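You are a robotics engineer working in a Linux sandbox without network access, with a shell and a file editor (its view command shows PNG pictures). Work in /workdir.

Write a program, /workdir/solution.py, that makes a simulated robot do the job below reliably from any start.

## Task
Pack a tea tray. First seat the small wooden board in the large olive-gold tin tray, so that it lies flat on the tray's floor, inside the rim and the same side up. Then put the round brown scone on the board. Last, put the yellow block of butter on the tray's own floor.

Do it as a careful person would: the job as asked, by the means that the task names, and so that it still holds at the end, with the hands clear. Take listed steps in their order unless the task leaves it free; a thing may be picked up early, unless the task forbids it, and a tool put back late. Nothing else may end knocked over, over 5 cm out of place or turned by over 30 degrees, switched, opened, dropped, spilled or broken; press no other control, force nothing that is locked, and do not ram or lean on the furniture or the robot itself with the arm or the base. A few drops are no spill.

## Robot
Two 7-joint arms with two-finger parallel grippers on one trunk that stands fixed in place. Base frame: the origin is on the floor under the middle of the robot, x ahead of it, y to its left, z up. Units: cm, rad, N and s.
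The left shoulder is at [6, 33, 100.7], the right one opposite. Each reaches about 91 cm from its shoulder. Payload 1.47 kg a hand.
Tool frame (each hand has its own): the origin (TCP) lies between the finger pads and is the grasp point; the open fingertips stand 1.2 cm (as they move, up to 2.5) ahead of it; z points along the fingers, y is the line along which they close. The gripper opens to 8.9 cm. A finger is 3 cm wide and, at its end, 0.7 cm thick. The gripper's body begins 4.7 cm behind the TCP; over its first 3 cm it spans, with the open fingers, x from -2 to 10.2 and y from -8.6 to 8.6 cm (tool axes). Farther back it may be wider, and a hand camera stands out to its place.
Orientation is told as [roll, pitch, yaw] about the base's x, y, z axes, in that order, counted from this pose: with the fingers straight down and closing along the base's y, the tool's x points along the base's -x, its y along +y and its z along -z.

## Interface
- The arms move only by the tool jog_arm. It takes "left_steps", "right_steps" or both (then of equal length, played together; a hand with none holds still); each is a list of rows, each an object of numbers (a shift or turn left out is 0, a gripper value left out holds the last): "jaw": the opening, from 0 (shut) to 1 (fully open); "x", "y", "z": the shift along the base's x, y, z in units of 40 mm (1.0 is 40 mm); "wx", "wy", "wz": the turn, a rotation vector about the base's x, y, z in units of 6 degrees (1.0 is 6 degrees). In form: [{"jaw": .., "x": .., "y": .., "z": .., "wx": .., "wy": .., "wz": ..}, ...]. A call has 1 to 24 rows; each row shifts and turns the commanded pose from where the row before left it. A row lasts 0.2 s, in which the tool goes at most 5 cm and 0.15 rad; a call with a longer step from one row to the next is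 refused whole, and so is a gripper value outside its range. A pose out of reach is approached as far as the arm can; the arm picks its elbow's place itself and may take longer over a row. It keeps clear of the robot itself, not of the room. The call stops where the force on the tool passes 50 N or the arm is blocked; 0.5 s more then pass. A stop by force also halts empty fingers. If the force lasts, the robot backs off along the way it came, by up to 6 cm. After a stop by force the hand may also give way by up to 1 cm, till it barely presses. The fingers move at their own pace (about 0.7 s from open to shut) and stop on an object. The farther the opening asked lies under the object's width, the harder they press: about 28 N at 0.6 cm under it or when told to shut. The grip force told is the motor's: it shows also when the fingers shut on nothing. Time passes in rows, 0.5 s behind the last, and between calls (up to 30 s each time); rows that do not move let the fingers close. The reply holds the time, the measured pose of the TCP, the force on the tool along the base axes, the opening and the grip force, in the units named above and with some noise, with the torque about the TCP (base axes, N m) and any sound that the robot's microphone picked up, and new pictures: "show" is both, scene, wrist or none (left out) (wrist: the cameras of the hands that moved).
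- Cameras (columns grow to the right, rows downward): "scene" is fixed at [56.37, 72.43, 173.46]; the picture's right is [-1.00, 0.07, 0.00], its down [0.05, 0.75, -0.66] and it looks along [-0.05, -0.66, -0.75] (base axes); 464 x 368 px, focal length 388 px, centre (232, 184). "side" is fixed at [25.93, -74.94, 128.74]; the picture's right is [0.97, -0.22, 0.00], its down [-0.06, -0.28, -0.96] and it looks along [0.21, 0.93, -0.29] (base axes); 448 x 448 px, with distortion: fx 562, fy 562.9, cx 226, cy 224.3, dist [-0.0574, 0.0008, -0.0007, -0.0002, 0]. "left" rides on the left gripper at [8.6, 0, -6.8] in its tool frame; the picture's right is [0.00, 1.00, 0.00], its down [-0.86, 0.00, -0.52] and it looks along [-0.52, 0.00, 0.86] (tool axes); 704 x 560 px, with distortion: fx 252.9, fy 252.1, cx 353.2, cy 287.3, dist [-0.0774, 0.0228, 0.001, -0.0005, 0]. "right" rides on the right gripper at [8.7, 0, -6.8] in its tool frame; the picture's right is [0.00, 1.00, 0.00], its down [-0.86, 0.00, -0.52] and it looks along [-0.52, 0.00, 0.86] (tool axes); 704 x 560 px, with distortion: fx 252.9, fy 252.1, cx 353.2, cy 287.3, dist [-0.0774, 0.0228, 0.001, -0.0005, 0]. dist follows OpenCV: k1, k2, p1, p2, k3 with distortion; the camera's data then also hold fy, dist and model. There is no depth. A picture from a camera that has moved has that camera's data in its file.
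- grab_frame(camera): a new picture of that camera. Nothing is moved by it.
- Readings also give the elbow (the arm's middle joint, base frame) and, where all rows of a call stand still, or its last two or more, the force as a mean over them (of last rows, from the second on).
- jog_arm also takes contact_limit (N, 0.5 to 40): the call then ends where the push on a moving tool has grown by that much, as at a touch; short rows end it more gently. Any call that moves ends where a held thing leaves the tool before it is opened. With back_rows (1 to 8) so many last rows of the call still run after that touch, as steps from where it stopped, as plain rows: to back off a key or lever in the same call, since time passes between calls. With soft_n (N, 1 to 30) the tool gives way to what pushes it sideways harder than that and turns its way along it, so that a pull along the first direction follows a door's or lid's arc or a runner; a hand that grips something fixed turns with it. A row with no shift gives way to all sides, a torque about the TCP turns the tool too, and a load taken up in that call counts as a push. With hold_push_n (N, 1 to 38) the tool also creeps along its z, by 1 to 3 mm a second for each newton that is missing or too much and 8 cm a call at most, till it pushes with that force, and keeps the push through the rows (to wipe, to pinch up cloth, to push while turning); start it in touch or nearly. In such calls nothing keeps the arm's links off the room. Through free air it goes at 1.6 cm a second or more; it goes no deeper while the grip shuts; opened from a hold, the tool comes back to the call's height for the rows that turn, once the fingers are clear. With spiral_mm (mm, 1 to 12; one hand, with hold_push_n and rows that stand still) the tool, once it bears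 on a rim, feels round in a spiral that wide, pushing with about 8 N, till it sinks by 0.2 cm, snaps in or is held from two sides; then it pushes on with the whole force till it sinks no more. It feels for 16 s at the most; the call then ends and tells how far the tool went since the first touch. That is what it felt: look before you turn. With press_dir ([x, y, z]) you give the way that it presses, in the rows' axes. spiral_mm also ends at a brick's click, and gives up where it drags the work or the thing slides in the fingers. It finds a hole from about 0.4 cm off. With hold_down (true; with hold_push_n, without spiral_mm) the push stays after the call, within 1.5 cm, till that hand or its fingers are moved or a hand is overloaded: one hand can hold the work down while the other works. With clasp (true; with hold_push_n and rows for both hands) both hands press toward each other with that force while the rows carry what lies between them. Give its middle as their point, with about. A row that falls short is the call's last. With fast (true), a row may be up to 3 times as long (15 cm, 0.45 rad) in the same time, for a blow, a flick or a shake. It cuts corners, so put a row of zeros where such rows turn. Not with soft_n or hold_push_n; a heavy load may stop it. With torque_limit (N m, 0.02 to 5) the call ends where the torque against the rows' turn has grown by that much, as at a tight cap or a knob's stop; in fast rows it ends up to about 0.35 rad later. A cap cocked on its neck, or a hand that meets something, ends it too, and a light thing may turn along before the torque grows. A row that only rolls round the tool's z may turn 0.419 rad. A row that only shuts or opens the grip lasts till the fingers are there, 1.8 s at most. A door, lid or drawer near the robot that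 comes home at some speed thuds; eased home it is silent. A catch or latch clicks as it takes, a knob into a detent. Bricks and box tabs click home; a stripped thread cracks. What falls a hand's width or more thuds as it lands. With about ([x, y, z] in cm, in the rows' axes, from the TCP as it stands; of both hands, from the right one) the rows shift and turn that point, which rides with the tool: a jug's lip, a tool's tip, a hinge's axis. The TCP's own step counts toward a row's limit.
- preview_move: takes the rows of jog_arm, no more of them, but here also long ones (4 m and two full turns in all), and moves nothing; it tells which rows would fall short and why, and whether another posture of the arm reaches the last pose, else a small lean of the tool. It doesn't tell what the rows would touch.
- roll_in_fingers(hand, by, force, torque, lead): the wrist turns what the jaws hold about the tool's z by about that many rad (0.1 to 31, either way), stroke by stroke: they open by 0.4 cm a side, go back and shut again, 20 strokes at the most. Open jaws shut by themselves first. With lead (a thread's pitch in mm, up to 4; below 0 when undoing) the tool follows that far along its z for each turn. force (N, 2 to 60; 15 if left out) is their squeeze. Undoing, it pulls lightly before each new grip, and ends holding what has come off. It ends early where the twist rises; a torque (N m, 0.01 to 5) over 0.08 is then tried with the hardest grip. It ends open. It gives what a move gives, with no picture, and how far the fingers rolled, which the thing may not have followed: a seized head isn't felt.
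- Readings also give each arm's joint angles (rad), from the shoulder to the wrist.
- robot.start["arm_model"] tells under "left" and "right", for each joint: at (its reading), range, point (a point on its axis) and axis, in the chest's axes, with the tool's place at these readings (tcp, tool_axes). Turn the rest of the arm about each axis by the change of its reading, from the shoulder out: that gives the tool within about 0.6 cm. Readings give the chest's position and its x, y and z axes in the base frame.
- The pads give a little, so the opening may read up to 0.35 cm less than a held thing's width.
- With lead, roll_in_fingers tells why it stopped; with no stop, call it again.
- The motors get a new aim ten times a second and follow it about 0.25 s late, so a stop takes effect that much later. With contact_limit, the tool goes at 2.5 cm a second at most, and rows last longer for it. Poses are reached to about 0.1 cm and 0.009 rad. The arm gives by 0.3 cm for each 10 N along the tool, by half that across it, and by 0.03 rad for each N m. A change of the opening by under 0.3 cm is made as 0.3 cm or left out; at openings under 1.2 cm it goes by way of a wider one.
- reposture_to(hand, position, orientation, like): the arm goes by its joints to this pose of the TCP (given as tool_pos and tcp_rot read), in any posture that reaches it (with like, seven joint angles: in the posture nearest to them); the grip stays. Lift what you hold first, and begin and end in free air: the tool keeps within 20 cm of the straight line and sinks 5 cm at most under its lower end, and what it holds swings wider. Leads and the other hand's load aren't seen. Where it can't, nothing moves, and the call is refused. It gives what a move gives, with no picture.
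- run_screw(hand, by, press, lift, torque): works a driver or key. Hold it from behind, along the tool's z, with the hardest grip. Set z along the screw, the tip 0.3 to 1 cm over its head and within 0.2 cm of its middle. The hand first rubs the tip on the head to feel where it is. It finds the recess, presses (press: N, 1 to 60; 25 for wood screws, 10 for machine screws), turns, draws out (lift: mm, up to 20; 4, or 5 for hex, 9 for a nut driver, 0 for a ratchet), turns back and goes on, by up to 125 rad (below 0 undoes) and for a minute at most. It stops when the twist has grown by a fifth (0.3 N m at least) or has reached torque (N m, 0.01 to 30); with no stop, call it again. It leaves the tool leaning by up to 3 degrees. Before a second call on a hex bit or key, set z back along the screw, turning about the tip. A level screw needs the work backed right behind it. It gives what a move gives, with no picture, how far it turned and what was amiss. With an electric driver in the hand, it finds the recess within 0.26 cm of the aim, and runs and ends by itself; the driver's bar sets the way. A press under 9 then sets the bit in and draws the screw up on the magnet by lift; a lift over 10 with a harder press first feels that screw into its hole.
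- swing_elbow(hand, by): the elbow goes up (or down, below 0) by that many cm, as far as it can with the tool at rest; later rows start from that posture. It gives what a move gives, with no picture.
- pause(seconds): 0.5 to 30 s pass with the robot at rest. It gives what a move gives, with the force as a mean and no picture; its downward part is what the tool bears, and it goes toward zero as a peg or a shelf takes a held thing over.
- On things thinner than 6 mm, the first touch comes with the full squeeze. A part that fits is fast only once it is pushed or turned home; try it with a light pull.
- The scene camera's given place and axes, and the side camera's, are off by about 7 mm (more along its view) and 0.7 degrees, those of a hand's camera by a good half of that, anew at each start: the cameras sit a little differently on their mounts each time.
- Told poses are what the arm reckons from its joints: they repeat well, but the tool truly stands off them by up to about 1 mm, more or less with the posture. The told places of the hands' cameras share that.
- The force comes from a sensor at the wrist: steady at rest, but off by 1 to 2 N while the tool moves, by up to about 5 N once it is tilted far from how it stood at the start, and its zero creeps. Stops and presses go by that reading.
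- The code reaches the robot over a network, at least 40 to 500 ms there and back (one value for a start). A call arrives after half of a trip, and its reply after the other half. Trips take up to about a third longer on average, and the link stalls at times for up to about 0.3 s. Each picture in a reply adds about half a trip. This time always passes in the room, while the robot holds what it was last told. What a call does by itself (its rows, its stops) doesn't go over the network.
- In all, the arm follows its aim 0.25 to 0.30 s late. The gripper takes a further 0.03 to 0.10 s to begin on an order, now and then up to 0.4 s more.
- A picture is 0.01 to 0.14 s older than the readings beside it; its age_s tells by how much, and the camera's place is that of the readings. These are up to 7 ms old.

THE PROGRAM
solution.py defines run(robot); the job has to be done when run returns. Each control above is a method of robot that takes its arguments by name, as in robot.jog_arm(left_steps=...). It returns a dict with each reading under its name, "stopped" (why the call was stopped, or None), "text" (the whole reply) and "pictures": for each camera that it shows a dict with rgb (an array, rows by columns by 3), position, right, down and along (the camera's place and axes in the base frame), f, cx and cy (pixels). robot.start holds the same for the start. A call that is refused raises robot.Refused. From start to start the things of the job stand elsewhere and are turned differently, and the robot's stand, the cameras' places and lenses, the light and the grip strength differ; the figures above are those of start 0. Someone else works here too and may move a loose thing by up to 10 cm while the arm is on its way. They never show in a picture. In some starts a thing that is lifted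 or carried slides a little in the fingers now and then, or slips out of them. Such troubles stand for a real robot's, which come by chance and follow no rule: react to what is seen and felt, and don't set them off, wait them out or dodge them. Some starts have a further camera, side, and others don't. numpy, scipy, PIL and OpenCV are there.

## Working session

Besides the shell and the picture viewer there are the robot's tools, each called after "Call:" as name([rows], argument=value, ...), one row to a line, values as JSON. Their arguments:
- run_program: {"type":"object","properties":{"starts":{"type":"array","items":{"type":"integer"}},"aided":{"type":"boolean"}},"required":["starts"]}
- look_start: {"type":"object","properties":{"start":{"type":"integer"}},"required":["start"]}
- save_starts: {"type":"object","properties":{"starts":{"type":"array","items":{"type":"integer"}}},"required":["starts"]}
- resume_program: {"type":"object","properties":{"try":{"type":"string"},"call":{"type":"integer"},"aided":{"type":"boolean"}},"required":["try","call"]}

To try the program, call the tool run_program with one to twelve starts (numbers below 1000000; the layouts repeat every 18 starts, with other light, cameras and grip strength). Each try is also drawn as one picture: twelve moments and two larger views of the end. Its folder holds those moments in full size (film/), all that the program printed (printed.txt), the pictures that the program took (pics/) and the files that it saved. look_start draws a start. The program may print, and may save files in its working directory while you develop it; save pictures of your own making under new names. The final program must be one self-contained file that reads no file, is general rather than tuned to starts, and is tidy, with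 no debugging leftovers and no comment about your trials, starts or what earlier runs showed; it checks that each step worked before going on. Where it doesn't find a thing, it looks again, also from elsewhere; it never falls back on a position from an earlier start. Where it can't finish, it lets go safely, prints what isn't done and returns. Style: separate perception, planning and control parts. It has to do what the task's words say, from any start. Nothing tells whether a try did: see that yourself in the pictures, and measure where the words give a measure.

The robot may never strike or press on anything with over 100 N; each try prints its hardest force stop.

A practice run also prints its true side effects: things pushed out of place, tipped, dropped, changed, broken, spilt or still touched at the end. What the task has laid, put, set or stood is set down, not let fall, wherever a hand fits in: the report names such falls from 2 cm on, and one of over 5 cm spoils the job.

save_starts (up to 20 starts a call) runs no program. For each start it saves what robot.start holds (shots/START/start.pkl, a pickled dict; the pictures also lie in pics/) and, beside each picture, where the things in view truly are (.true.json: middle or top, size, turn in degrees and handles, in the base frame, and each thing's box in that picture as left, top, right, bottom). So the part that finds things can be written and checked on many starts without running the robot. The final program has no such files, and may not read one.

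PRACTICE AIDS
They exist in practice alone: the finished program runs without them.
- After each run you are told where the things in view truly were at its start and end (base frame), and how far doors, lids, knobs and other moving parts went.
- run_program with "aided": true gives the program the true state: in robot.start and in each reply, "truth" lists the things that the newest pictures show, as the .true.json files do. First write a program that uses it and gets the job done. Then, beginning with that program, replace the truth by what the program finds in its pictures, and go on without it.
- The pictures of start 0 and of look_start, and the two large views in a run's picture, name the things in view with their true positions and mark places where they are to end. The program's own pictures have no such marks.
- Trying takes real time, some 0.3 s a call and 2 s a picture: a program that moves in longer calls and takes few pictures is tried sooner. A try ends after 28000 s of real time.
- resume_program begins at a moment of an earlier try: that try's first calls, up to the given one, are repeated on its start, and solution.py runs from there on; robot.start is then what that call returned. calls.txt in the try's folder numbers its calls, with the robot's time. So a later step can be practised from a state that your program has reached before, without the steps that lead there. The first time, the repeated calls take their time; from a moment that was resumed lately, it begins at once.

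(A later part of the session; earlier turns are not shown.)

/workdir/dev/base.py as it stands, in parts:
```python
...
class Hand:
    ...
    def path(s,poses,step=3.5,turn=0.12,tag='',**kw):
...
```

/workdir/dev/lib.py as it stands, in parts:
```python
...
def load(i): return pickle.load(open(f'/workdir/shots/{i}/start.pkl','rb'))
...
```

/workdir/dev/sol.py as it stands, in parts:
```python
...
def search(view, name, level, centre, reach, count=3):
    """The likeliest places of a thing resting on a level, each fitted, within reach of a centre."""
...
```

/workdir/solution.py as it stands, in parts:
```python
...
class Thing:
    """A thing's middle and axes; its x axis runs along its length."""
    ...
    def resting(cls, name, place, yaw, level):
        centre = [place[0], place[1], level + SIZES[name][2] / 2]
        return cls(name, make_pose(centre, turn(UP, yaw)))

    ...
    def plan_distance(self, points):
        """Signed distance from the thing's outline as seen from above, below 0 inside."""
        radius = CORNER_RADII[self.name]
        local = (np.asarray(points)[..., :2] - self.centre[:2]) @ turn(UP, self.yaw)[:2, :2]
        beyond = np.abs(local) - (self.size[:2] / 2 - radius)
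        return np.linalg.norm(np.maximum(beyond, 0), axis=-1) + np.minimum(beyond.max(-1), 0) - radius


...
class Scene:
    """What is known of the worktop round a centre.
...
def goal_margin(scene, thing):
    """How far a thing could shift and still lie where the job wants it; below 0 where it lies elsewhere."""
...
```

```bash
cd /workdir && cat dev/grips.py; echo; grep -l "slipped" runs/*/log.txt; for f in $(grep -l "slipped" runs/*/log.txt); do echo "== $f"; n=$(grep -n "slipped" $f | head -1 | cut -d: -f1); sed -n "$((n-13)),$((n))p" $f | cut -c1-200; done
```

```text
import sys,re
for d in sys.argv[1:]:
    L=open(d+'/log.txt').read().split('\n'); cur=None; seq=[]
    for l in L:
        if l.startswith('reach'): cur=l.split(); seq=[]
        m=re.search(r'(jog|pau) .* w ([\d.]+) g ([\d.]+)',l)
        if m: seq.append((m[1][0],float(m[2]),float(m[3])))
        if l.startswith('plan_carry') and cur:
            if cur[1]!='board': print(d[-3:],cur[1][:3],cur[4],' '.join(f"{'' if k=='j' else 'p'}{w}:{g}" for k,w,g in seq if w<float(cur[4])+(0.2 if cur[1]=='butter' else -0.5)))
            cur=None

runs/014_start103/log.txt
runs/014_start114/log.txt
runs/015_start121/log.txt
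runs/024_start136/log.txt
runs/026_start143/log.txt
runs/026_start148/log.txt
runs/028_start145/log.txt
runs/029_start149/log.txt
runs/029_start151/log.txt
runs/029_start158/log.txt
== runs/014_start103/log.txt
   90 jog l t 177.9 [74.24, 40.71, 94.1] F [0.2, -0.4, 0.5] w 5.41 g 0.0 
   91 jog l t 179.7 [74.24, 40.71, 94.1] F [0.3, -0.5, 0.2] w 5.12 g 0.1 
   92 jog l t 180.8 [74.24, 40.7, 94.11] F [0.3, -0.2, 0.6] w 4.89 g 1.9 
   93 pau l t 182.1 [74.24, 40.7, 94.11] F [0.2, -0.5, 0.7] w 4.89 g 1.8 
   94 jog l t 183.3 [74.24, 40.7, 94.11] F [0.4, -0.3, 0.5] w 4.89 g 1.4 
   95 jog l t 184.4 [74.24, 40.7, 94.12] F [0.7, -0.6, 0.5] w 4.81 g 3.5 
   96 pau l t 185.7 [74.24, 40.7, 94.12] F [0.2, -0.6, 0.6] w 4.81 g 3.5 
plan_carry [74.2 40.7 97.1] [65.9 23.3 97.1] [57.6  6.  97.1] [57.6  6.  94.5]
   97 jog l t 188.6 [74.26, 40.77, 97.12] F [0.4, -0.3, 0.3] w 4.68 g 0.1 stopped in row 3 (left hand): the held thing left the tool; the commanded pose is now the measured one
   98 pau l t 189.8 [74.26, 40.77, 97.12] F [0.6, -0.4, 0.3] w 4.68 g 0.1 
   99 pau l t 191.1 [74.26, 40.77, 97.12] F [0.3, -0.5, 0.3] w 4.68 g 0.0 
   100 jog l t 192.6 [74.23, 40.74, 103.1] F [0.4, -0.7, 0.9] w 4.68 g 0.0 
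   101 jog l t 194.0 [74.23, 40.79, 103.1] F [0.4, -0.8, 0.5] w 7.15 g 0.0 
RAISE run the butter has slipped out of the fingers
== runs/014_start114/log.txt
   79 jog l t 155.2 [71.2, 25.27, 93.68] F [-0.2, 0.0, 0.0] w 8.48 g 0.1 
   80 jog l t 156.2 [71.2, 25.26, 93.68] F [-0.2, -0.3, 0.2] w 8.08 g 0.0 
   81 jog l t 157.3 [71.19, 25.26, 93.7] F [-0.4, 0.1, 0.6] w 7.84 g 1.4 
   82 pau l t 158.4 [71.19, 25.26, 93.7] F [-0.4, 0.1, 0.7] w 7.84 g 1.8 
   83 jog l t 159.4 [71.19, 25.26, 93.7] F [-0.4, 0.2, 0.7] w 7.84 g 1.6 
   84 jog l t 160.7 [71.19, 25.26, 93.71] F [-0.3, 0.1, 0.4] w 7.76 g 2.9 
   85 pau l t 161.8 [71.19, 25.26, 93.71] F [0.0, 0.0, 0.5] w 7.76 g 2.2 
plan_carry [71.2 25.3 97.9] [58.5 15.7 97.9] [45.8  6.2 97.9] [45.8  6.2 95.3]
   86 jog l t 164.2 [71.22, 25.29, 97.92] F [0.0, -0.1, -0.2] w 7.68 g 0.0 stopped in row 5 (left hand): the held thing left the tool; the commanded pose is now the measured one
   87 pau l t 165.3 [71.21, 25.29, 97.93] F [-0.2, -0.1, -0.1] w 7.68 g 0.1 
   88 pau l t 166.4 [71.21, 25.29, 97.93] F [0.0, -0.1, 0.0] w 7.68 g 0.1 
   89 jog l t 167.6 [71.15, 25.28, 103.93] F [-0.2, 0.2, -0.2] w 7.68 g 0.2 
   90 jog l t 168.9 [71.17, 25.27, 103.95] F [-0.3, 0.0, -0.3] w 8.88 g 0.2 
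RAISE run the butter has slipped out of the fingers
== runs/015_start121/log.txt
recheck butter [70.5 28.1 92.4] yaw 55 score 0.84 [0.09 0.11 0.  ]
   89 jog l t 181.5 [70.15, 27.57, 94.28] F [0.0, 0.2, 0.2] w 6.07 g 0.0 
   90 jog l t 182.7 [70.15, 27.57, 94.28] F [0.0, 0.4, 0.1] w 5.63 g 0.1 
   91 jog l t 184.0 [70.15, 27.57, 94.28] F [-0.1, 0.3, 0.1] w 5.36 g 0.1 
   92 jog l t 185.2 [70.15, 27.57, 94.28] F [0.1, 0.3, 0.1] w 5.08 g 0.0 
   93 jog l t 186.3 [70.15, 27.57, 94.3] F [-0.1, 0.2, 0.2] w 4.81 g 3.8 
   94 pau l t 187.6 [70.15, 27.56, 94.3] F [0.0, 0.1, 0.5] w 4.81 g 3.9 
plan_carry [70.2 27.6 97.2] [64.8 16.7 97.2] [59.5  5.9 97.2] [59.5  5.9 94.6]
   95 jog l t 190.7 [70.11, 27.54, 97.26] F [-0.1, 0.2, 0.2] w 4.97 g 0.1 
   96 pau l t 192.0 [70.09, 27.55, 97.17] F [-0.1, 0.3, 0.0] w 4.67 g 0.0 
   97 pau l t 193.3 [70.09, 27.55, 97.17] F [-0.1, 0.3, 0.1] w 4.67 g 0.1 
   98 jog l t 194.1 [70.17, 27.57, 98.83] F [0.3, 0.5, 0.8] w 4.67 g 0.0 stopped in row 1 (left hand): the held thing left the tool; the commanded pose is now the measured one
   99 jog l t 195.7 [70.16, 27.6, 98.78] F [-0.1, 0.2, 0.0] w 7.15 g 0.1 
RAISE run the butter has slipped out of the fingers
== runs/024_start136/log.txt
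   97 pau l t 183.9 [80.86, 19.49, 94.8] F [-0.1, -0.1, -0.2] w 5.4 g 0.1 
   98 jog l t 185.6 [80.88, 19.45, 94.83] F [0.3, -0.1, 0.1] w 5.12 g 0.8 stopped in row 2 (left hand): the held thing left the tool; the commanded pose is now the measured one
   99 jog l t 186.9 [80.88, 19.45, 94.83] F [0.1, -0.3, -0.1] w 5.12 g 1.3 
   100 pau l t 188.2 [80.88, 19.45, 94.83] F [-0.1, -0.4, 0.0] w 5.12 g 2.0 
   101 pau l t 189.4 [80.88, 19.45, 94.83] F [0.0, -0.5, 0.0] w 5.12 g 2.0 
plan_carry [80.9 19.4 97.8] [71.5 13.1 97.8] [62.2  6.7 97.8] [62.2  6.7 95.2]
   102 jog l t 191.7 [80.84, 19.46, 97.87] F [-0.4, -0.1, -0.1] w 5.04 g 0.0 
   103 pau l t 193.0 [80.83, 19.47, 97.84] F [-0.2, -0.2, -0.2] w 5.04 g 0.0 
   104 pau l t 194.3 [80.83, 19.47, 97.84] F [0.0, -0.2, -0.1] w 5.04 g 0.1 
   105 pau l t 195.6 [80.83, 19.47, 97.84] F [-0.2, -0.1, -0.3] w 5.04 g 0.0 
   106 pau l t 196.9 [80.83, 19.47, 97.84] F [-0.1, -0.2, -0.2] w 5.04 g 0.1 
   107 jog l t 198.4 [80.83, 19.46, 97.84] F [-0.3, 0.1, -0.4] w 7.16 g 0.0 
   108 jog l t 199.9 [80.82, 19.38, 103.77] F [0.0, -0.4, -0.1] w 7.16 g 0.1 
RAISE run the butter has slipped out of the fingers
== runs/026_start143/log.txt
   91 jog l t 160.0 [67.9, 38.3, 94.27] F [-0.2, -0.2, -0.2] w 5.36 g 0.0 
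   92 jog l t 161.1 [67.89, 38.3, 94.27] F [-0.2, -0.3, -0.2] w 5.08 g 0.1 
   93 jog l t 162.1 [67.9, 38.31, 94.29] F [-0.3, -0.2, 0.4] w 4.8 g 3.8 
   94 pau l t 163.3 [67.9, 38.3, 94.29] F [-0.1, -0.2, 0.2] w 4.8 g 3.5 
   95 pau l t 164.5 [67.89, 38.3, 94.29] F [-0.1, -0.2, 0.5] w 4.8 g 3.6 
plan_carry [67.9 38.3 97.2] [63.2 28.5 97.2] [58.4 18.7 97.2] [58.4 18.7 94.6]
   96 jog l t 166.8 [67.91, 38.32, 97.22] F [0.1, -0.2, -0.3] w 4.68 g 0.0 stopped in row 3 (left hand): the held thing left the tool; the commanded pose is now the measured one
   97 pau l t 168.0 [67.91, 38.31, 97.2] F [0.1, 0.0, -0.4] w 4.68 g 0.1 
   98 pau l t 169.2 [67.91, 38.31, 97.2] F [0.1, -0.2, -0.4] w 4.68 g 0.0 
   99 pau l t 170.3 [67.91, 38.31, 97.2] F [0.3, -0.1, -0.3] w 4.68 g 0.1 
   100 pau l t 171.4 [67.91, 38.31, 97.2] F [0.2, -0.3, -0.4] w 4.68 g 0.2 
   101 jog l t 172.7 [67.91, 38.31, 97.2] F [0.1, -0.2, -0.4] w 7.15 g 0.1 
   102 jog l t 174.0 [67.84, 38.29, 103.24] F [-0.1, -0.1, -0.4] w 7.15 g 0.1 
RAISE run the butter has slipped out of the fingers
== runs/026_start148/log.txt
   92 jog l t 210.7 [81.01, 36.13, 93.75] F [0.3, 0.1, -0.3] w 8.09 g 0.1 
   93 jog l t 212.0 [81.0, 36.14, 93.77] F [0.0, 0.2, -0.1] w 7.8 g 2.4 
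   94 pau l t 213.5 [81.0, 36.13, 93.77] F [0.0, 0.4, 0.1] w 7.8 g 3.1 
   95 pau l t 214.9 [81.0, 36.14, 93.77] F [0.1, 0.5, 0.2] w 7.8 g 3.0 
plan_carry [81.  36.1 96.7] [72.6 23.3 96.7] [64.3 10.4 96.7] [64.3 10.4 94.1]
   96 jog l t 217.9 [80.93, 36.13, 96.7] F [0.7, 0.3, -1.4] w 7.8 g 2.4 
   97 jog l t 220.1 [74.96, 26.77, 96.65] F [0.2, -0.1, -0.6] w 7.63 g 0.1 stopped in row 6 (left hand): the held thing left the tool; the commanded pose is now the measured one
   98 pau l t 221.5 [74.97, 26.77, 96.66] F [0.4, 0.1, -0.4] w 7.63 g 0.0 
   99 pau l t 222.9 [74.97, 26.77, 96.67] F [0.4, 0.2, -0.4] w 7.63 g 0.0 
   100 pau l t 224.3 [74.97, 26.78, 96.67] F [0.2, 0.1, -0.4] w 7.63 g 0.1 
   101 pau l t 225.7 [74.97, 26.77, 96.67] F [0.3, 0.2, -0.3] w 7.63 g 0.1 
   102 jog l t 227.2 [74.97, 26.78, 96.67] F [0.3, 0.1, -0.2] w 8.84 g 0.1 
   103 jog l t 228.8 [74.93, 26.73, 102.66] F [0.5, 0.3, -0.8] w 8.84 g 0.1 
RAISE run the butter has slipped out of the fingers
== runs/028_start145/log.txt
   144 jog l t 254.9 [72.23, 24.64, 94.21] F [-0.6, -0.9, 0.9] w 5.35 g 0.1 
   145 jog l t 256.0 [72.23, 24.64, 94.22] F [-0.6, -1.0, 1.0] w 5.05 g 0.0 
   146 jog l t 257.0 [72.26, 24.74, 94.23] F [0.0, -1.1, 1.6] w 4.85 g 2.0 
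   147 pau l t 258.1 [72.26, 24.74, 94.23] F [0.3, -0.6, 1.8] w 4.85 g 2.0 
   148 pau l t 259.2 [72.26, 24.74, 94.23] F [0.0, -0.7, 1.7] w 4.85 g 2.6 
plan_carry [72.3 24.7 97.2] [66.1 15.7 97.2] [59.9  6.6 97.2] [59.9  6.6 94.6]
   149 jog l t 261.5 [72.19, 24.68, 97.16] F [-0.1, -0.8, 0.5] w 4.75 g 0.1 stopped in row 3 (left hand): the held thing left the tool; the commanded pose is now the measured one
   150 pau l t 262.6 [72.19, 24.68, 97.14] F [-0.3, -0.9, 0.5] w 4.75 g 0.0 
   151 pau l t 263.6 [72.19, 24.68, 97.14] F [-0.2, -0.9, 0.8] w 4.75 g 0.1 
   152 pau l t 264.7 [72.19, 24.68, 97.14] F [-0.2, -0.7, 0.7] w 4.75 g 0.1 
   153 pau l t 265.8 [72.19, 24.68, 97.14] F [-0.4, -1.1, 0.8] w 4.75 g 0.0 
   154 jog l t 267.1 [72.19, 24.68, 97.14] F [-0.1, -0.8, 0.7] w 7.16 g 0.1 
   155 jog l t 268.3 [72.15, 24.64, 103.03] F [-0.2, -0.6, 0.5] w 7.16 g 0.0 
RAISE run the butter has slipped out of the fingers
== runs/029_start149/log.txt
   86 jog l t 164.2 [87.0, 15.63, 94.05] F [-0.1, -0.1, 0.1] w 5.33 g 0.1 
   87 jog l t 165.3 [86.99, 15.61, 94.05] F [-0.1, -0.3, 0.1] w 5.04 g 0.5 
   88 jog l t 166.3 [87.01, 15.66, 94.09] F [-0.5, 0.0, 0.6] w 4.81 g 4.2 
   89 pau l t 167.5 [87.01, 15.66, 94.08] F [-0.4, 0.1, 0.4] w 4.81 g 4.2 
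   90 pau l t 168.6 [87.01, 15.66, 94.09] F [-0.3, 0.3, 0.6] w 4.81 g 4.7 
plan_carry [87.  15.7 97.1] [76.1  7.5 97.1] [65.3 -0.6 97.1] [65.3 -0.6 94.5]
   91 jog l t 171.9 [86.99, 15.69, 97.13] F [-0.1, 0.0, 0.2] w 4.72 g 0.0 stopped in row 4 (left hand): the held thing left the tool; the commanded pose is now the measured one
   92 pau l t 173.1 [86.99, 15.69, 97.13] F [0.0, 0.1, 0.2] w 4.72 g 0.0 
   93 pau l t 174.2 [86.99, 15.69, 97.12] F [-0.2, 0.0, 0.0] w 4.72 g 0.0 
   94 pau l t 175.3 [86.99, 15.69, 97.12] F [-0.2, 0.1, 0.0] w 4.72 g 0.0 
   95 pau l t 176.4 [86.99, 15.69, 97.12] F [-0.1, 0.0, 0.0] w 4.72 g 0.0 
   96 jog l t 177.7 [86.99, 15.69, 97.12] F [-0.2, 0.0, 0.0] w 7.2 g 0.1 
   97 jog l t 179.2 [86.99, 15.7, 103.18] F [-0.2, 0.0, 0.0] w 7.2 g 0.1 
RAISE run the butter has slipped out of the fingers
== runs/029_start151/log.txt
   82 jog l t 182.0 [65.1, 41.36, 94.26] F [-0.4, -0.4, 0.3] w 5.04 g 0.1 
   83 jog l t 183.3 [65.1, 41.36, 94.27] F [-0.4, -0.2, 0.5] w 4.85 g 3.0 
   84 pau l t 184.8 [65.1, 41.36, 94.27] F [-0.1, -0.3, 0.4] w 4.85 g 3.0 
   85 pau l t 186.2 [65.1, 41.36, 94.27] F [-0.2, -0.3, 0.7] w 4.85 g 2.8 
plan_carry [65.1 41.4 97.2] [69.2 25.5 97.2] [63.3 10.2 97.2] [63.3 10.2 94.6]
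   86 jog l t 189.1 [65.12, 41.38, 97.22] F [-0.5, -0.5, -1.4] w 4.85 g 3.0 
   87 jog l t 191.0 [67.03, 33.77, 97.3] F [-0.5, -0.2, -0.1] w 4.71 g 0.0 stopped in row 5 (left hand): the held thing left the tool; the commanded pose is now the measured one
   88 pau l t 192.4 [67.03, 33.8, 97.3] F [-0.5, 0.0, -0.2] w 4.71 g 0.0 
   89 pau l t 193.8 [67.03, 33.8, 97.3] F [-0.4, -0.2, -0.2] w 4.71 g 0.0 
   90 pau l t 195.2 [67.03, 33.8, 97.3] F [-0.4, -0.4, -0.4] w 4.71 g 0.0 
   91 pau l t 196.5 [67.03, 33.81, 97.3] F [-0.3, -0.4, -0.2] w 4.71 g 0.2 
   92 jog l t 198.1 [67.03, 33.81, 97.3] F [-0.4, -0.3, -0.2] w 7.24 g 0.0 
   93 jog l t 199.6 [67.03, 33.78, 103.27] F [-0.1, -0.1, 0.0] w 7.24 g 0.1 
RAISE run the butter has slipped out of the fingers
== runs/029_start158/log.txt
   92 pau l t 165.9 [87.39, 27.8, 94.06] F [-0.1, 0.5, 0.5] w 4.77 g 0.0 
   93 pau l t 167.0 [87.39, 27.8, 94.06] F [-0.1, 0.6, 0.3] w 4.77 g 0.1 
   94 jog l t 168.0 [87.39, 27.8, 94.08] F [0.1, 0.6, 0.7] w 4.53 g 4.0 
   95 pau l t 169.1 [87.39, 27.8, 94.08] F [-0.1, 0.6, 0.6] w 4.53 g 4.4 
   96 pau l t 170.3 [87.39, 27.8, 94.08] F [-0.2, 0.6, 0.7] w 4.53 g 3.6 
plan_carry [87.4 27.8 97.1] [76.1 18.6 97.1] [64.7  9.4 97.1] [64.7  9.4 94.5]
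   97 jog l t 172.9 [87.4, 27.76, 97.05] F [-0.3, 0.5, 0.2] w 4.35 g 0.1 stopped in row 4 (left hand): the held thing left the tool; the commanded pose is now the measured one
   98 pau l t 173.9 [87.4, 27.76, 97.05] F [-0.3, 0.5, 0.1] w 4.35 g 0.0 
   99 pau l t 175.0 [87.4, 27.76, 97.05] F [-0.3, 0.5, 0.0] w 4.35 g 0.0 
   100 pau l t 176.1 [87.4, 27.76, 97.05] F [-0.4, 0.4, 0.1] w 4.35 g 0.2 
   101 pau l t 177.2 [87.4, 27.76, 97.05] F [-0.3, 0.4, 0.1] w 4.35 g 0.1 
   102 jog l t 178.6 [87.4, 27.76, 97.05] F [-0.4, 0.5, 0.0] w 7.17 g 0.1 
   103 jog l t 179.8 [87.4, 27.75, 103.02] F [-0.4, 0.0, -1.1] w 7.17 g 0.1 
RAISE run the butter has slipped out of the fingers
```

```bash
cd /workdir && cat > dev/slipstat.py <<'EOF'
import glob,re,numpy as np
rows=[]
for f in sorted(glob.glob('runs/*/log.txt')):
    L=open(f).read().split('\n'); cur=None
    for i,l in enumerate(L):
        if l.startswith('reach'): cur=l.split()[1]
        if l.startswith('plan_carry') and cur in('butter','scone'):
            g=[float(m[1]) for m in (re.search(r'pau .* g ([\d.]+)',x) for x in L[i-2:i]) if m]
            end=next((x for x in L[i:] if x.startswith(('RAISE run','run '))),'')
            if g: rows.append((f[5:17],cur,np.mean(g),'slipped' in end))
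            cur=None
for name in('butter','scone'):
    r=[x for x in rows if x[1]==name]
    print(name,len(r),'lifts')
    for lo,hi in((0,2.2),(2.2,2.8),(2.8,3.4),(3.4,4),(4,9)):
        s=[x for x in r if lo<=x[2]<hi]
        print(f'  grip {lo}-{hi} N: {len(s)} lifts, {sum(x[3] for x in s)} slipped out')
EOF
python3 dev/slipstat.py
```

```text
butter 93 lifts
  grip 0-2.2 N: 10 lifts, 1 slipped out
  grip 2.2-2.8 N: 23 lifts, 3 slipped out
  grip 2.8-3.4 N: 20 lifts, 2 slipped out
  grip 3.4-4 N: 19 lifts, 3 slipped out
  grip 4-9 N: 21 lifts, 2 slipped out
scone 83 lifts
  grip 0-2.2 N: 2 lifts, 0 slipped out
  grip 2.2-2.8 N: 21 lifts, 0 slipped out
  grip 2.8-3.4 N: 28 lifts, 0 slipped out
  grip 3.4-4 N: 20 lifts, 0 slipped out
  grip 4-9 N: 11 lifts, 0 slipped out
```

Call:
run_program(starts=[212,213,214,215,216,217,218,219,220,221,226,228])

```text
start 212: the program ran to its end; ended at 194 s after 108 calls; force stops 0; side effects: none; picture: runs/032_start212/film.png
truly, at the start (base frame, cm): narrow pine board middle [63.0, 34.0, 95.9], turned -90.0 degrees; tin tray top [61.0, 3.0, 91.4], turned 0.0 degrees; scone middle [53.4, -29.4, 94.0], turned 55.0 degrees; block of butter middle [87.7, 27.9, 92.3], turned -175.0 degrees; tin tray middle [61.0, 3.0, 91.9], turned 0.0 degrees; bag of wraps middle [66.2, -27.9, 101.1]
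truly, at the end (base frame, cm): narrow pine board middle [60.4, -5.0, 91.8], turned -87.0 degrees; tin tray top [61.0, 3.0, 91.4], turned 0.0 degrees; scone middle [60.9, -5.5, 94.6], turned 85.0 degrees; block of butter middle [65.1, 8.6, 92.7], turned 180.0 degrees; bag of wraps middle [66.2, -27.9, 101.1]; bag of herbs middle [67.0, -40.6, 100.6]; red egg box middle [66.5, -32.0, 95.4], turned -86.0 degrees; ramekin middle [63.0, 34.0, 93.3], turned -90.0 degrees; green glass board middle [64.0, -41.5, 91.3], turned -90.0 degrees; red apple middle [66.9, -54.1, 95.8], turned 54.0 degrees; red apple middle [64.4, -60.6, 95.7], turned 125.0 degrees; bunch of bananas middle [69.7, -61.1, 102.6], turned -74.0 degrees; clear fruit bowl middle [69.0, -58.5, 97.9], turned -90.0 degrees; orange middle [73.2, -56.3, 95.9]; dinner plate middle [69.0, -58.5, 92.8], turned -90.0 degrees
truly, parts that move: corner unit drawer slides from 0 (shut) to 370 (open) mm: 0 at the start, 0 to 0 on the way, 0 at the end; pan unit drawer slides from 0 (shut) to 370 (open) mm: 0 at the start, 0 to 0 on the way, 0 at the end
The tray is packed.

start 213: the program ran to its end; ended at 197 s after 100 calls; force stops 0; side effects: none; picture: runs/032_start213/film.png
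truly, at the start (base frame, cm): narrow pine board middle [68.0, 34.0, 95.9], turned -90.0 degrees; tin tray top [66.0, 3.0, 91.4], turned 0.0 degrees; scone middle [57.7, -37.6, 94.0], turned 92.0 degrees; block of butter middle [81.6, 46.1, 92.3], turned -50.0 degrees; tin tray middle [66.0, 3.0, 91.9], turned 0.0 degrees
truly, at the end (base frame, cm): narrow pine board middle [66.2, -4.1, 91.8], turned -83.0 degrees; tin tray top [66.0, 3.0, 91.4], turned 0.0 degrees; scone middle [66.4, -4.0, 94.6], turned 107.0 degrees; block of butter middle [66.6, 11.3, 92.7], turned -89.0 degrees; bag of wraps middle [71.2, -27.9, 101.1]; bag of herbs middle [72.0, -40.6, 100.6]; red egg box middle [71.5, -32.0, 95.4], turned -86.0 degrees; ramekin middle [68.0, 34.0, 93.3], turned -90.0 degrees; green glass board middle [69.0, -41.5, 91.3], turned -90.0 degrees; red apple middle [69.4, -60.6, 95.7], turned 125.0 degrees; clear fruit bowl middle [74.0, -58.5, 97.9], turned -90.0 degrees; bunch of bananas middle [74.7, -61.0, 102.6], turned -74.0 degrees
truly, parts that move: pan unit drawer slides from 0 (shut) to 370 (open) mm: 0 at the start, 0 to 0 on the way, 0 at the end; corner unit drawer slides from 0 (shut) to 370 (open) mm: 0 at the start, 0 to 0 on the way, 0 at the end
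The tray is packed.

start 214: the program ran to its end; ended at 236 s after 110 calls; force stops 0; side effects: none; picture: runs/032_start214/film.png
truly, at the start (base frame, cm): narrow pine board middle [58.0, 19.0, 95.9], turned -90.0 degrees; tin tray top [56.0, -12.0, 91.4], turned 0.0 degrees; scone middle [48.0, -38.7, 94.0], turned -175.0 degrees; block of butter middle [74.2, 23.3, 92.3], turned -74.0 degrees; tin tray middle [56.0, -12.0, 91.9], turned 0.0 degrees; ramekin middle [58.0, 19.0, 93.3], turned -90.0 degrees; bag of wraps middle [61.3, -42.9, 101.1]
truly, at the end (base frame, cm): narrow pine board middle [55.8, -18.9, 91.8], turned -85.0 degrees; tin tray top [56.0, -12.0, 91.4], turned 0.0 degrees; scone middle [56.5, -18.5, 94.6], turned -160.0 degrees; block of butter middle [58.0, -4.2, 92.7], turned -90.0 degrees; bag of wraps middle [61.3, -42.9, 101.1]; bag of herbs middle [62.0, -55.6, 100.6]; ramekin middle [58.0, 19.0, 93.3], turned -90.0 degrees; red egg box middle [61.5, -47.0, 95.4], turned -86.0 degrees; green glass board middle [59.0, -56.5, 91.3], turned -90.0 degrees; ramekin middle [85.0, 21.0, 134.1], turned -90.0 degrees; red apple middle [59.4, -75.6, 95.7], turned 125.0 degrees; bunch of bananas middle [64.7, -76.0, 102.6], turned -74.0 degrees; clear fruit bowl middle [64.0, -73.5, 97.9], turned -90.0 degrees; biscuit tub lid middle [88.0, 24.0, 99.9], turned -90.0 degrees; orange middle [68.3, -71.2, 95.9]; dinner plate middle [64.0, -73.5, 92.8], turned -90.0 degrees
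truly, parts that move: pan unit drawer slides from 0 (shut) to 370 (open) mm: 0 at the start, 0 to 0 on the way, 0 at the end; corner unit drawer slides from 0 (shut) to 370 (open) mm: 0 at the start, 0 to 0 on the way, 0 at the end
The tray is packed.

start 215: the program ran to its end; ended at 214 s after 101 calls; force stops 0; side effects: none; picture: runs/032_start215/film.png
truly, at the start (base frame, cm): narrow pine board middle [58.0, 39.0, 95.9], turned -90.0 degrees; tin tray top [52.4, 13.3, 91.4], turned -3.0 degrees; scone middle [47.9, -31.0, 94.0], turned 8.0 degrees; block of butter middle [68.8, 46.4, 92.3], turned 133.0 degrees; bag of wraps middle [61.2, -22.9, 101.1]; tin tray middle [52.4, 13.3, 91.9], turned -3.0 degrees; ramekin middle [58.0, 39.0, 93.3], turned -90.0 degrees
truly, at the end (base frame, cm): narrow pine board middle [51.7, 5.8, 91.8], turned -88.0 degrees; tin tray top [52.4, 13.3, 91.4], turned -3.0 degrees; scone middle [51.9, 6.0, 94.6], turned 38.0 degrees; block of butter middle [56.9, 21.5, 92.7], turned 116.0 degrees; bag of herbs middle [62.0, -35.6, 100.6]; bag of wraps middle [61.2, -22.9, 101.1]; red egg box middle [61.5, -27.0, 95.4], turned -86.0 degrees; green glass board middle [59.0, -36.5, 91.3], turned -90.0 degrees; red apple middle [61.9, -49.1, 95.8], turned 54.0 degrees; bunch of bananas middle [64.7, -56.1, 102.6], turned -74.0 degrees; red apple middle [59.4, -55.6, 95.7], turned 125.0 degrees; clear fruit bowl middle [64.0, -53.5, 97.9], turned -90.0 degrees; orange middle [68.2, -51.3, 95.9]; ramekin middle [58.0, 39.0, 93.3], turned -90.0 degrees; dinner plate middle [64.0, -53.5, 92.8], turned -90.0 degrees; red apple middle [65.9, -58.1, 95.7], turned -88.0 degrees
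truly, parts that move: pan unit drawer slides from 0 (shut) to 370 (open) mm: 0 at the start, 0 to 0 on the way, 0 at the end; corner unit drawer slides from 0 (shut) to 370 (open) mm: 0 at the start, 0 to 0 on the way, 0 at the end
The tray is packed.

start 216: the program ran to its end; ended at 191 s after 103 calls; force stops 0; side effects: none; picture: runs/032_start216/film.png
truly, at the start (base frame, cm): narrow pine board middle [58.0, 39.0, 95.9], turned -90.0 degrees; tin tray top [53.4, 12.3, 91.4], turned -177.0 degrees; scone middle [47.8, -17.9, 94.0], turned 96.0 degrees; block of butter middle [76.9, 28.6, 92.3], turned 103.0 degrees; bag of wraps middle [61.2, -22.9, 101.1]; tin tray middle [53.4, 12.3, 91.9], turned -177.0 degrees; red egg box middle [61.5, -27.0, 95.4], turned -86.0 degrees; bag of herbs middle [62.0, -35.6, 100.6]; ramekin middle [58.0, 39.0, 93.3], turned -90.0 degrees
truly, at the end (base frame, cm): narrow pine board middle [53.7, 5.5, 91.8], turned -81.0 degrees; tin tray top [53.4, 12.3, 91.4], turned -177.0 degrees; scone middle [54.0, 5.2, 94.6], turned 112.0 degrees; block of butter middle [59.3, 21.2, 92.7], turned 93.0 degrees; bag of wraps middle [61.2, -22.9, 101.1]; bag of herbs middle [62.0, -35.6, 100.6]; red egg box middle [61.5, -27.0, 95.4], turned -86.0 degrees; ramekin middle [58.0, 39.0, 93.3], turned -90.0 degrees; green glass board middle [59.0, -36.5, 91.3], turned -90.0 degrees; bunch of bananas middle [64.7, -56.0, 102.6], turned -74.0 degrees; red apple middle [59.4, -55.6, 95.7], turned 125.0 degrees; clear fruit bowl middle [64.0, -53.5, 97.9], turned -90.0 degrees; orange middle [68.3, -51.2, 95.9]; dinner plate middle [64.0, -53.5, 92.8], turned -90.0 degrees; red apple middle [65.9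, -58.1, 95.7], turned -88.0 degrees; tin tray middle [53.4, 12.3, 91.9], turned -177.0 degrees
truly, parts that move: pan unit drawer slides from 0 (shut) to 370 (open) mm: 0 at the start, 0 to 0 on the way, 0 at the end; corner unit drawer slides from 0 (shut) to 370 (open) mm: 0 at the start, 0 to 0 on the way, 0 at the end
The tray is packed.

start 217: the program ran to its end; ended at 200 s after 102 calls; force stops 0; side effects: none; picture: runs/032_start217/film.png
truly, at the start (base frame, cm): narrow pine board middle [58.0, 29.0, 95.9], turned -90.0 degrees; tin tray top [56.0, -2.0, 91.4], turned 0.0 degrees; scone middle [48.0, -26.5, 94.0], turned 170.0 degrees; block of butter middle [72.9, 24.8, 92.3], turned 17.0 degrees; ramekin middle [58.0, 29.0, 93.3], turned -90.0 degrees; tin tray middle [56.0, -2.0, 91.9], turned 0.0 degrees; bag of wraps middle [61.2, -32.9, 101.1]
truly, at the end (base frame, cm): narrow pine board middle [55.5, -10.1, 91.8], turned -84.0 degrees; tin tray top [56.0, -2.0, 91.4], turned 0.0 degrees; scone middle [55.3, -10.1, 94.6], turned -162.0 degrees; block of butter middle [60.4, 4.0, 92.7], turned 0.0 degrees; bag of wraps middle [61.2, -32.9, 101.1]; ramekin middle [58.0, 29.0, 93.3], turned -90.0 degrees; bag of herbs middle [62.0, -45.6, 100.6]; red egg box middle [61.5, -37.0, 95.4], turned -86.0 degrees; green glass board middle [59.0, -46.5, 91.3], turned -90.0 degrees; red apple middle [61.9, -59.1, 95.8], turned 54.0 degrees; red apple middle [59.4, -65.6, 95.7], turned 125.0 degrees; bunch of bananas middle [64.7, -66.1, 102.6], turned -74.0 degrees; clear fruit bowl middle [64.0, -63.5, 97.9], turned -90.0 degrees; ramekin middle [85.0, 31.0, 134.1], turned -90.0 degrees; dinner plate middle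 [64.0, -63.5, 92.8], turned -90.0 degrees; orange middle [68.2, -61.3, 95.9]
truly, parts that move: pan unit drawer slides from 0 (shut) to 370 (open) mm: 0 at the start, 0 to 0 on the way, 0 at the end
The tray is packed.

start 218: the program ran to its end; ended at 210 s after 100 calls; force stops 0; side effects: none; picture: runs/032_start218/film.png
truly, at the start (base frame, cm): narrow pine board middle [58.0, 24.0, 95.9], turned -90.0 degrees; tin tray top [56.0, -7.0, 91.4], turned 0.0 degrees; scone middle [47.9, -35.5, 94.0], turned -90.0 degrees; block of butter middle [69.3, 20.5, 92.3], turned -43.0 degrees; tin tray middle [56.0, -7.0, 91.9], turned 0.0 degrees; ramekin middle [58.0, 24.0, 93.3], turned -90.0 degrees; bag of wraps middle [61.2, -37.9, 101.1]
truly, at the end (base frame, cm): narrow pine board middle [56.0, -15.0, 91.8], turned -84.0 degrees; tin tray top [56.0, -7.0, 91.4], turned 0.0 degrees; scone middle [55.8, -14.2, 94.6], turned -76.0 degrees; block of butter middle [58.5, -1.4, 92.7], turned -61.0 degrees; bag of wraps middle [61.2, -37.9, 101.1]; ramekin middle [58.0, 24.0, 93.3], turned -90.0 degrees; bag of herbs middle [62.0, -50.6, 100.6]; red egg box middle [61.5, -42.0, 95.4], turned -86.0 degrees; green glass board middle [59.0, -51.5, 91.3], turned -90.0 degrees; red apple middle [61.9, -64.1, 95.8], turned 55.0 degrees; bunch of bananas middle [64.7, -71.1, 102.6], turned -74.0 degrees; red apple middle [59.4, -70.6, 95.8], turned 125.0 degrees; clear fruit bowl middle [64.0, -68.5, 97.9], turned -90.0 degrees; orange middle [68.2, -66.2, 95.9]; dinner plate middle [64.0, -68.5, 92.8], turned -90.0 degrees; biscuit tub lid middle [88.0, 29.0, 99.9], turned -90.0 degrees
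truly, parts that move: pan unit drawer slides from 0 (shut) to 370 (open) mm: 0 at the start, 0 to 0 on the way, 0 at the end
The tray is packed.

start 219: the program ran to its end; ended at 183 s after 99 calls; force stops 0; side effects: none; picture: runs/032_start219/film.png
truly, at the start (base frame, cm): narrow pine board middle [58.0, 24.0, 95.9], turned -90.0 degrees; tin tray top [56.0, -4.5, 91.4], turned 3.0 degrees; scone middle [47.8, -30.1, 94.0], turned -96.0 degrees; block of butter middle [73.0, 23.5, 92.3], turned -153.0 degrees; tin tray middle [56.0, -4.5, 91.9], turned 3.0 degrees; bag of wraps middle [61.2, -37.9, 101.1]; red egg box middle [61.5, -42.0, 95.4], turned -86.0 degrees
truly, at the end (base frame, cm): narrow pine board middle [55.9, -12.3, 91.8], turned -83.0 degrees; tin tray top [56.0, -4.5, 91.4], turned 3.0 degrees; scone middle [56.3, -12.4, 94.6], turned -82.0 degrees; block of butter middle [59.8, 1.7, 92.7], turned -177.0 degrees; bag of wraps middle [61.2, -37.9, 101.1]; bag of herbs middle [62.0, -50.6, 100.6]; ramekin middle [58.0, 24.0, 93.3], turned -90.0 degrees; red egg box middle [61.5, -42.0, 95.4], turned -86.0 degrees; green glass board middle [59.0, -51.5, 91.3], turned -90.0 degrees; red apple middle [61.9, -64.1, 95.8], turned 54.0 degrees; bunch of bananas middle [64.7, -71.0, 102.6], turned -74.0 degrees; red apple middle [59.4, -70.6, 95.7], turned 125.0 degrees; clear fruit bowl middle [64.0, -68.5, 97.9], turned -90.0 degrees; orange middle [68.3, -66.2, 95.9]; dinner plate middle [64.0, -68.5, 92.8], turned -90.0 degrees; ramekin middle [85.0, 26.0, 134.1], turned -90.0 degrees
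truly, parts that move: pan unit drawer slides from 0 (shut) to 370 (open) mm: 0 at the start, 0 to 0 on the way, 0 at the end; corner unit drawer slides from 0 (shut) to 370 (open) mm: 0 at the start, 0 to 0 on the way, 0 at the end
The tray is packed.

start 220: the program ran to its end; ended at 210 s after 111 calls; force stops 0; side effects: none; picture: runs/032_start220/film.png
truly, at the start (base frame, cm): narrow pine board middle [63.0, 34.0, 95.9], turned -90.0 degrees; tin tray top [61.0, 3.0, 91.4], turned 0.0 degrees; scone middle [52.9, -35.1, 94.0], turned 94.0 degrees; block of butter middle [81.7, 36.3, 92.3], turned 111.0 degrees; tin tray middle [61.0, 3.0, 91.9], turned 0.0 degrees
truly, at the end (base frame, cm): narrow pine board middle [60.9, -4.4, 91.8], turned -85.0 degrees; tin tray top [61.0, 3.0, 91.4], turned 0.0 degrees; scone middle [61.5, -3.9, 94.6], turned 110.0 degrees; block of butter middle [67.3, 10.6, 92.7], turned 90.0 degrees; bag of wraps middle [66.2, -27.9, 101.1]; bag of herbs middle [67.0, -40.6, 100.6]; red egg box middle [66.5, -32.0, 95.4], turned -86.0 degrees; ramekin middle [63.0, 34.0, 93.3], turned -90.0 degrees; green glass board middle [64.0, -41.5, 91.3], turned -90.0 degrees; red apple middle [66.9, -54.1, 95.8], turned 55.0 degrees; red apple middle [64.4, -60.6, 95.8], turned 125.0 degrees; bunch of bananas middle [69.7, -61.0, 102.6], turned -74.0 degrees; clear fruit bowl middle [69.0, -58.5, 97.9], turned -90.0 degrees; orange middle [73.3, -56.2, 95.9]; dinner plate middle [69.0, -58.5, 92.8], turned -90.0 degrees; tin tray middle [61.0, 3.0, 91.9], turned 0.0 degrees
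truly, parts that move: pan unit drawer slides from 0 (shut) to 370 (open) mm: 0 at the start, 0 to 0 on the way, 0 at the end; corner unit drawer slides from 0 (shut) to 370 (open) mm: 0 at the start, 0 to 0 on the way, 0 at the end
The tray is packed.

start 221: the program ran to its end; ended at 218 s after 100 calls; force stops 0; side effects: none; picture: runs/032_start221/film.png
truly, at the start (base frame, cm): narrow pine board middle [63.0, 24.0, 95.9], turned -90.0 degrees; tin tray top [61.0, -7.0, 91.4], turned 0.0 degrees; scone middle [53.0, -32.9, 94.0], turned 99.0 degrees; block of butter middle [87.2, 15.5, 92.3], turned 2.0 degrees; tin tray middle [61.0, -7.0, 91.9], turned 0.0 degrees; bag of wraps middle [66.2, -37.9, 101.1]
truly, at the end (base frame, cm): narrow pine board middle [61.2, -14.3, 91.8], turned -81.0 degrees; tin tray top [61.0, -7.0, 91.4], turned 0.0 degrees; scone middle [61.3, -14.3, 94.6], turned 114.0 degrees; block of butter middle [59.5, -0.9, 92.7], turned -30.0 degrees; bag of wraps middle [66.2, -37.9, 101.1]; bag of herbs middle [67.0, -50.6, 100.6]; ramekin middle [63.0, 24.0, 93.3], turned -90.0 degrees; red egg box middle [66.5, -42.0, 95.4], turned -86.0 degrees; green glass board middle [64.0, -51.5, 91.3], turned -90.0 degrees; red apple middle [66.8, -64.1, 95.8], turned 55.0 degrees; red apple middle [64.4, -70.6, 95.8], turned 125.0 degrees; bunch of bananas middle [69.7, -71.1, 102.6], turned -74.0 degrees; clear fruit bowl middle [69.0, -68.5, 97.9], turned -90.0 degrees; orange middle [73.2, -66.3, 95.9]; dinner plate middle [69.0, -68.5, 92.8], turned -90.0 degrees
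truly, parts that move: pan unit drawer slides from 0 (shut) to 370 (open) mm: 0 at the start, 0 to 0 on the way, 0 at the end
The tray is packed.

start 226: the program ran to its end; ended at 245 s after 116 calls; force stops 0; side effects: none; picture: runs/032_start226/film.png
truly, at the start (base frame, cm): narrow pine board middle [58.0, 29.0, 95.9], turned -90.0 degrees; tin tray top [56.0, -2.0, 91.4], turned 0.0 degrees; scone middle [48.5, -34.4, 94.0], turned 64.0 degrees; block of butter middle [81.6, 18.6, 92.3], turned 138.0 degrees; ramekin middle [58.0, 29.0, 93.3], turned -90.0 degrees; tin tray middle [56.0, -2.0, 91.9], turned 0.0 degrees; bag of wraps middle [61.2, -32.9, 101.1]; red egg box middle [61.5, -37.0, 95.4], turned -86.0 degrees; soya carton middle [79.0, -4.5, 101.4], turned -82.0 degrees; soya carton middle [80.0, -12.5, 101.4], turned -85.0 degrees
truly, at the end (base frame, cm): narrow pine board middle [55.4, -9.0, 91.8], turned -83.0 degrees; tin tray top [56.0, -2.0, 91.4], turned 0.0 degrees; scone middle [56.1, -9.1, 94.6], turned 97.0 degrees; block of butter middle [62.0, 5.6, 92.7], turned 89.0 degrees; bag of herbs middle [62.0, -45.6, 100.6]; bag of wraps middle [61.2, -32.9, 101.1]; red egg box middle [61.5, -37.0, 95.4], turned -86.0 degrees; green glass board middle [59.0, -46.5, 91.3], turned -90.0 degrees; ramekin middle [58.0, 29.0, 93.3], turned -90.0 degrees; red apple middle [61.9, -59.1, 95.8], turned 55.0 degrees; bunch of bananas middle [64.7, -66.1, 102.6], turned -74.0 degrees; red apple middle [59.4, -65.6, 95.8], turned 125.0 degrees; clear fruit bowl middle [64.0, -63.5, 97.9], turned -90.0 degrees; orange middle [68.3, -61.3, 95.9]; dinner plate middle [64.0, -63.5, 92.8], turned -90.0 degrees
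truly, parts that move: pan unit drawer slides from 0 (shut) to 370 (open) mm: 0 at the start, 0 to 0 on the way, 0 at the end; corner unit drawer slides from 0 (shut) to 370 (open) mm: 0 at the start, 0 to 0 on the way, 0 at the end
The tray is packed.

start 228: the program ran to its end; ended at 180 s after 101 calls; force stops 0; side effects: none; picture: runs/032_start228/film.png
truly, at the start (base frame, cm): narrow pine board middle [16.9, 65.1, 95.9], turned -45.0 degrees; tin tray top [37.5, 41.7, 91.4], turned 45.0 degrees; scone middle [55.1, 12.9, 94.0], turned 37.0 degrees; block of butter middle [20.7, 79.7, 92.3], turned 25.0 degrees; ramekin middle [16.9, 65.1, 93.3], turned -45.0 degrees; ramekin middle [34.6, 85.6, 134.1], turned -45.0 degrees; biscuit tub lid middle [34.6, 89.8, 99.9], turned -45.0 degrees; bag of wraps middle [63.0, 23.6, 101.1]; shortcake biscuit middle [32.5, 91.9, 94.4], turned -47.0 degrees; biscuit tub middle [34.6, 89.8, 95.2], turned -45.0 degrees; shortcake biscuit middle [32.5, 91.9, 93.2], turned -46.0 degrees; shortcake biscuit middle [36.7, 87.7, 94.4], turned -43.0 degrees; shortcake biscuit middle [32.5, 91.9, 92.0], turned -45.0 degrees; shortcake biscuit middle [36.7, 87.7, 93.2], turned -44.0 degrees; shortcake biscuit middle [36.7, 87.7, 92.0], turned -45.0 degrees
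truly, at the end (base frame, cm): narrow pine board middle [42.3, 39.1, 91.8], turned -39.0 degrees; tin tray top [37.5, 41.7, 91.4], turned 45.0 degrees; scone middle [42.5, 39.3, 94.6], turned 35.0 degrees; block of butter middle [36.1, 51.7, 92.7], turned -45.0 degrees; ramekin middle [16.9, 65.1, 93.3], turned -45.0 degrees; ramekin middle [34.6, 85.6, 134.1], turned -45.0 degrees; biscuit tub lid middle [34.6, 89.8, 99.9], turned -45.0 degrees; tin tray middle [37.5, 41.7, 91.9], turned 45.0 degrees; shortcake biscuit middle [36.7, 87.7, 94.4], turned -43.0 degrees; biscuit tub middle [34.6, 89.8, 95.2], turned -45.0 degrees; shortcake biscuit middle [32.5, 91.9, 94.4], turned -47.0 degrees
truly, parts that move: pan unit drawer slides from 0 (shut) to 370 (open) mm: 0 at the start, 0 to 0 on the way, 0 at the end; corner unit drawer slides from 0 (shut) to 370 (open) mm: 0 at the start, 0 to 0 on the way, 0 at the end
The tray is packed.
```

```bash
cd /workdir && for d in runs/031_* runs/032_*; do cmp -s solution.py $d/solution.py || echo "DIFFERS $d"; done; grep -c "" solution.py; grep -nE "open\(|pickle|truth|print\(" solution.py; grep -H Trouble runs/03[12]_*/printed.txt | cut -c1-140
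cat > dev/final_margins.py <<'EOF'
import sys; sys.path.insert(0,'.')
import numpy as np, solution as S
# start: board(x,y,yaw) tray(x,y,yaw) scone(x,y) butter(x,y,yaw), as the run reports told them
E={200:(55.5,-14.2,-86,56,-7,0,56.4,-14.5,58.2,1.0,-30),201:(55.7,-12.3,-82,56,-4.6,3,56.4,-12.1,60.4,3.1,-178),
202:(61,-3.5,-85,61,3,0,61.4,-3.3,67.2,11.1,90),203:(65.5,-9.6,-84,61,-7,0,66,-9.1,64.8,2.6,0),
204:(54.5,-2.4,-79,54.2,1,97,54.7,-2.2,47.6,7.6,-173),205:(52.4,-.9,-86,54.4,2.9,-96,52.9,-.9,61.3,10.7,174),
206:(60.7,1.5,-85,61,8,0,61.3,1.8,61.1,15.7,60),207:(66.1,-8.7,-84,66,-2,0,67,-8.8,67.9,6,90),
208:(55.7,-8.3,-85,56,-2,0,56.5,-8.2,62.2,5.7,89),209:(58,-3.5,-87,59.8,3.5,-4,58.7,-3.3,64.3,11.5,-124),
210:(42.6,38.2,-39,37.5,41.7,45,42.7,38.3,30.8,46.9,-36),211:(55.7,-9.9,-84,56,-2,0,55.7,-9.6,59.8,6.6,-149),
212:(60.4,-5,-87,61,3,0,60.9,-5.5,65.1,8.6,180),213:(66.2,-4.1,-83,66,3,0,66.4,-4,66.6,11.3,-89),
214:(55.8,-18.9,-85,56,-12,0,56.5,-18.5,58,-4.2,-90),215:(51.7,5.8,-88,52.4,13.3,-3,51.9,6,56.9,21.5,116),
216:(53.7,5.5,-81,53.4,12.3,-177,54,5.2,59.3,21.2,93),217:(55.5,-10.1,-84,56,-2,0,55.3,-10.1,60.4,4,0),
218:(56,-15,-84,56,-7,0,55.8,-14.2,58.5,-1.4,-61),219:(55.9,-12.3,-83,56,-4.5,3,56.3,-12.4,59.8,1.7,-177),
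220:(60.9,-4.4,-85,61,3,0,61.5,-3.9,67.3,10.6,90),221:(61.2,-14.3,-81,61,-7,0,61.3,-14.3,59.5,-.9,-30),
226:(55.4,-9,-83,56,-2,0,56.1,-9.1,62,5.6,89),228:(42.3,39.1,-39,37.5,41.7,45,42.5,39.3,36.1,51.7,-45)}
r=np.radians
for off in [(90,90,0),(90,90,90)]:
    out=[]
    for k,v in E.items():
        T={'board':S.Thing.resting('board',v[0:2],r(v[2]+off[0]),91.4),'tray':S.Thing.resting('tray',v[3:5],r(v[5]+off[1]),91),
           'scone':S.Thing.resting('scone',v[6:8],0,92.2),'butter':S.Thing.resting('butter',v[8:10],r(v[10]+off[2]),91.4)}
        sc=S.Scene(None,[],None,T)
        out.append((S.goal_margin(sc,T['board']),-T['board'].plan_distance(T['scone'].centre)-3.4,S.goal_margin(sc,T['butter'])))
    print('yaw offsets',off,'least margins board/scone/butter cm',np.min(out,0).round(1))
EOF
python3 dev/final_margins.py; python3 - <<'EOF'
import json,glob
f=sorted(glob.glob('/workdir/shots/0/pics/*scene*.true.json'))[0]
d=json.load(open(f)); d=d if isinstance(d,list) else d.get('things',d)
for t in d:
    if any(s in t['name'] for s in('pine','tin tray','butter')): print({k:t[k] for k in t if k in('name','size','yaw','turn')})
EOF
```

```text
1560
1548:            print(f"Trouble with {STEPS[name]}: {trouble}.")
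1558:            print(f"The {hand.side} hand stays where it is: {trouble}.")
1560:    print("Not done: " + "; ".join(STEPS[name] for name in left) + "." if left else "The tray is packed.")
runs/031_start200/printed.txt:Trouble with putting the butter on the tray's floor: the butter has slipped out of the fingers.
runs/031_start200/printed.txt:Trouble with putting the butter on the tray's floor: the butter has been moved.
runs/031_start206/printed.txt:Trouble with putting the butter on the tray's floor: the butter has been moved.
runs/031_start209/printed.txt:Trouble with putting the butter on the tray's floor: the butter has slipped out of the fingers.
runs/031_start209/printed.txt:Trouble with putting the butter on the tray's floor: the butter has been moved.
runs/031_start209/printed.txt:Trouble with putting the butter on the tray's floor: the butter has slipped out of the fingers.
runs/031_start210/printed.txt:Trouble with putting the butter on the tray's floor: the butter has slipped out of the fingers.
runs/031_start211/printed.txt:Trouble with putting the butter on the tray's floor: the butter has slipped out of the fingers.
yaw offsets (90, 90, 0) least margins board/scone/butter cm [0.  0.8 2.5]
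yaw offsets (90, 90, 90) least margins board/scone/butter cm [0.  0.8 1. ]
{'name': 'narrow pine board', 'size': [10.0, 17.0, 0.8], 'yaw': -90.0}
{'name': 'tin tray', 'size': [27.0, 33.0], 'yaw': -177.0}
{'name': 'block of butter', 'size': [8.0, 5.0, 2.7], 'yaw': 103.0}
{'name': 'tin tray', 'size': [30.0, 36.0, 1.8], 'yaw': -177.0}
```

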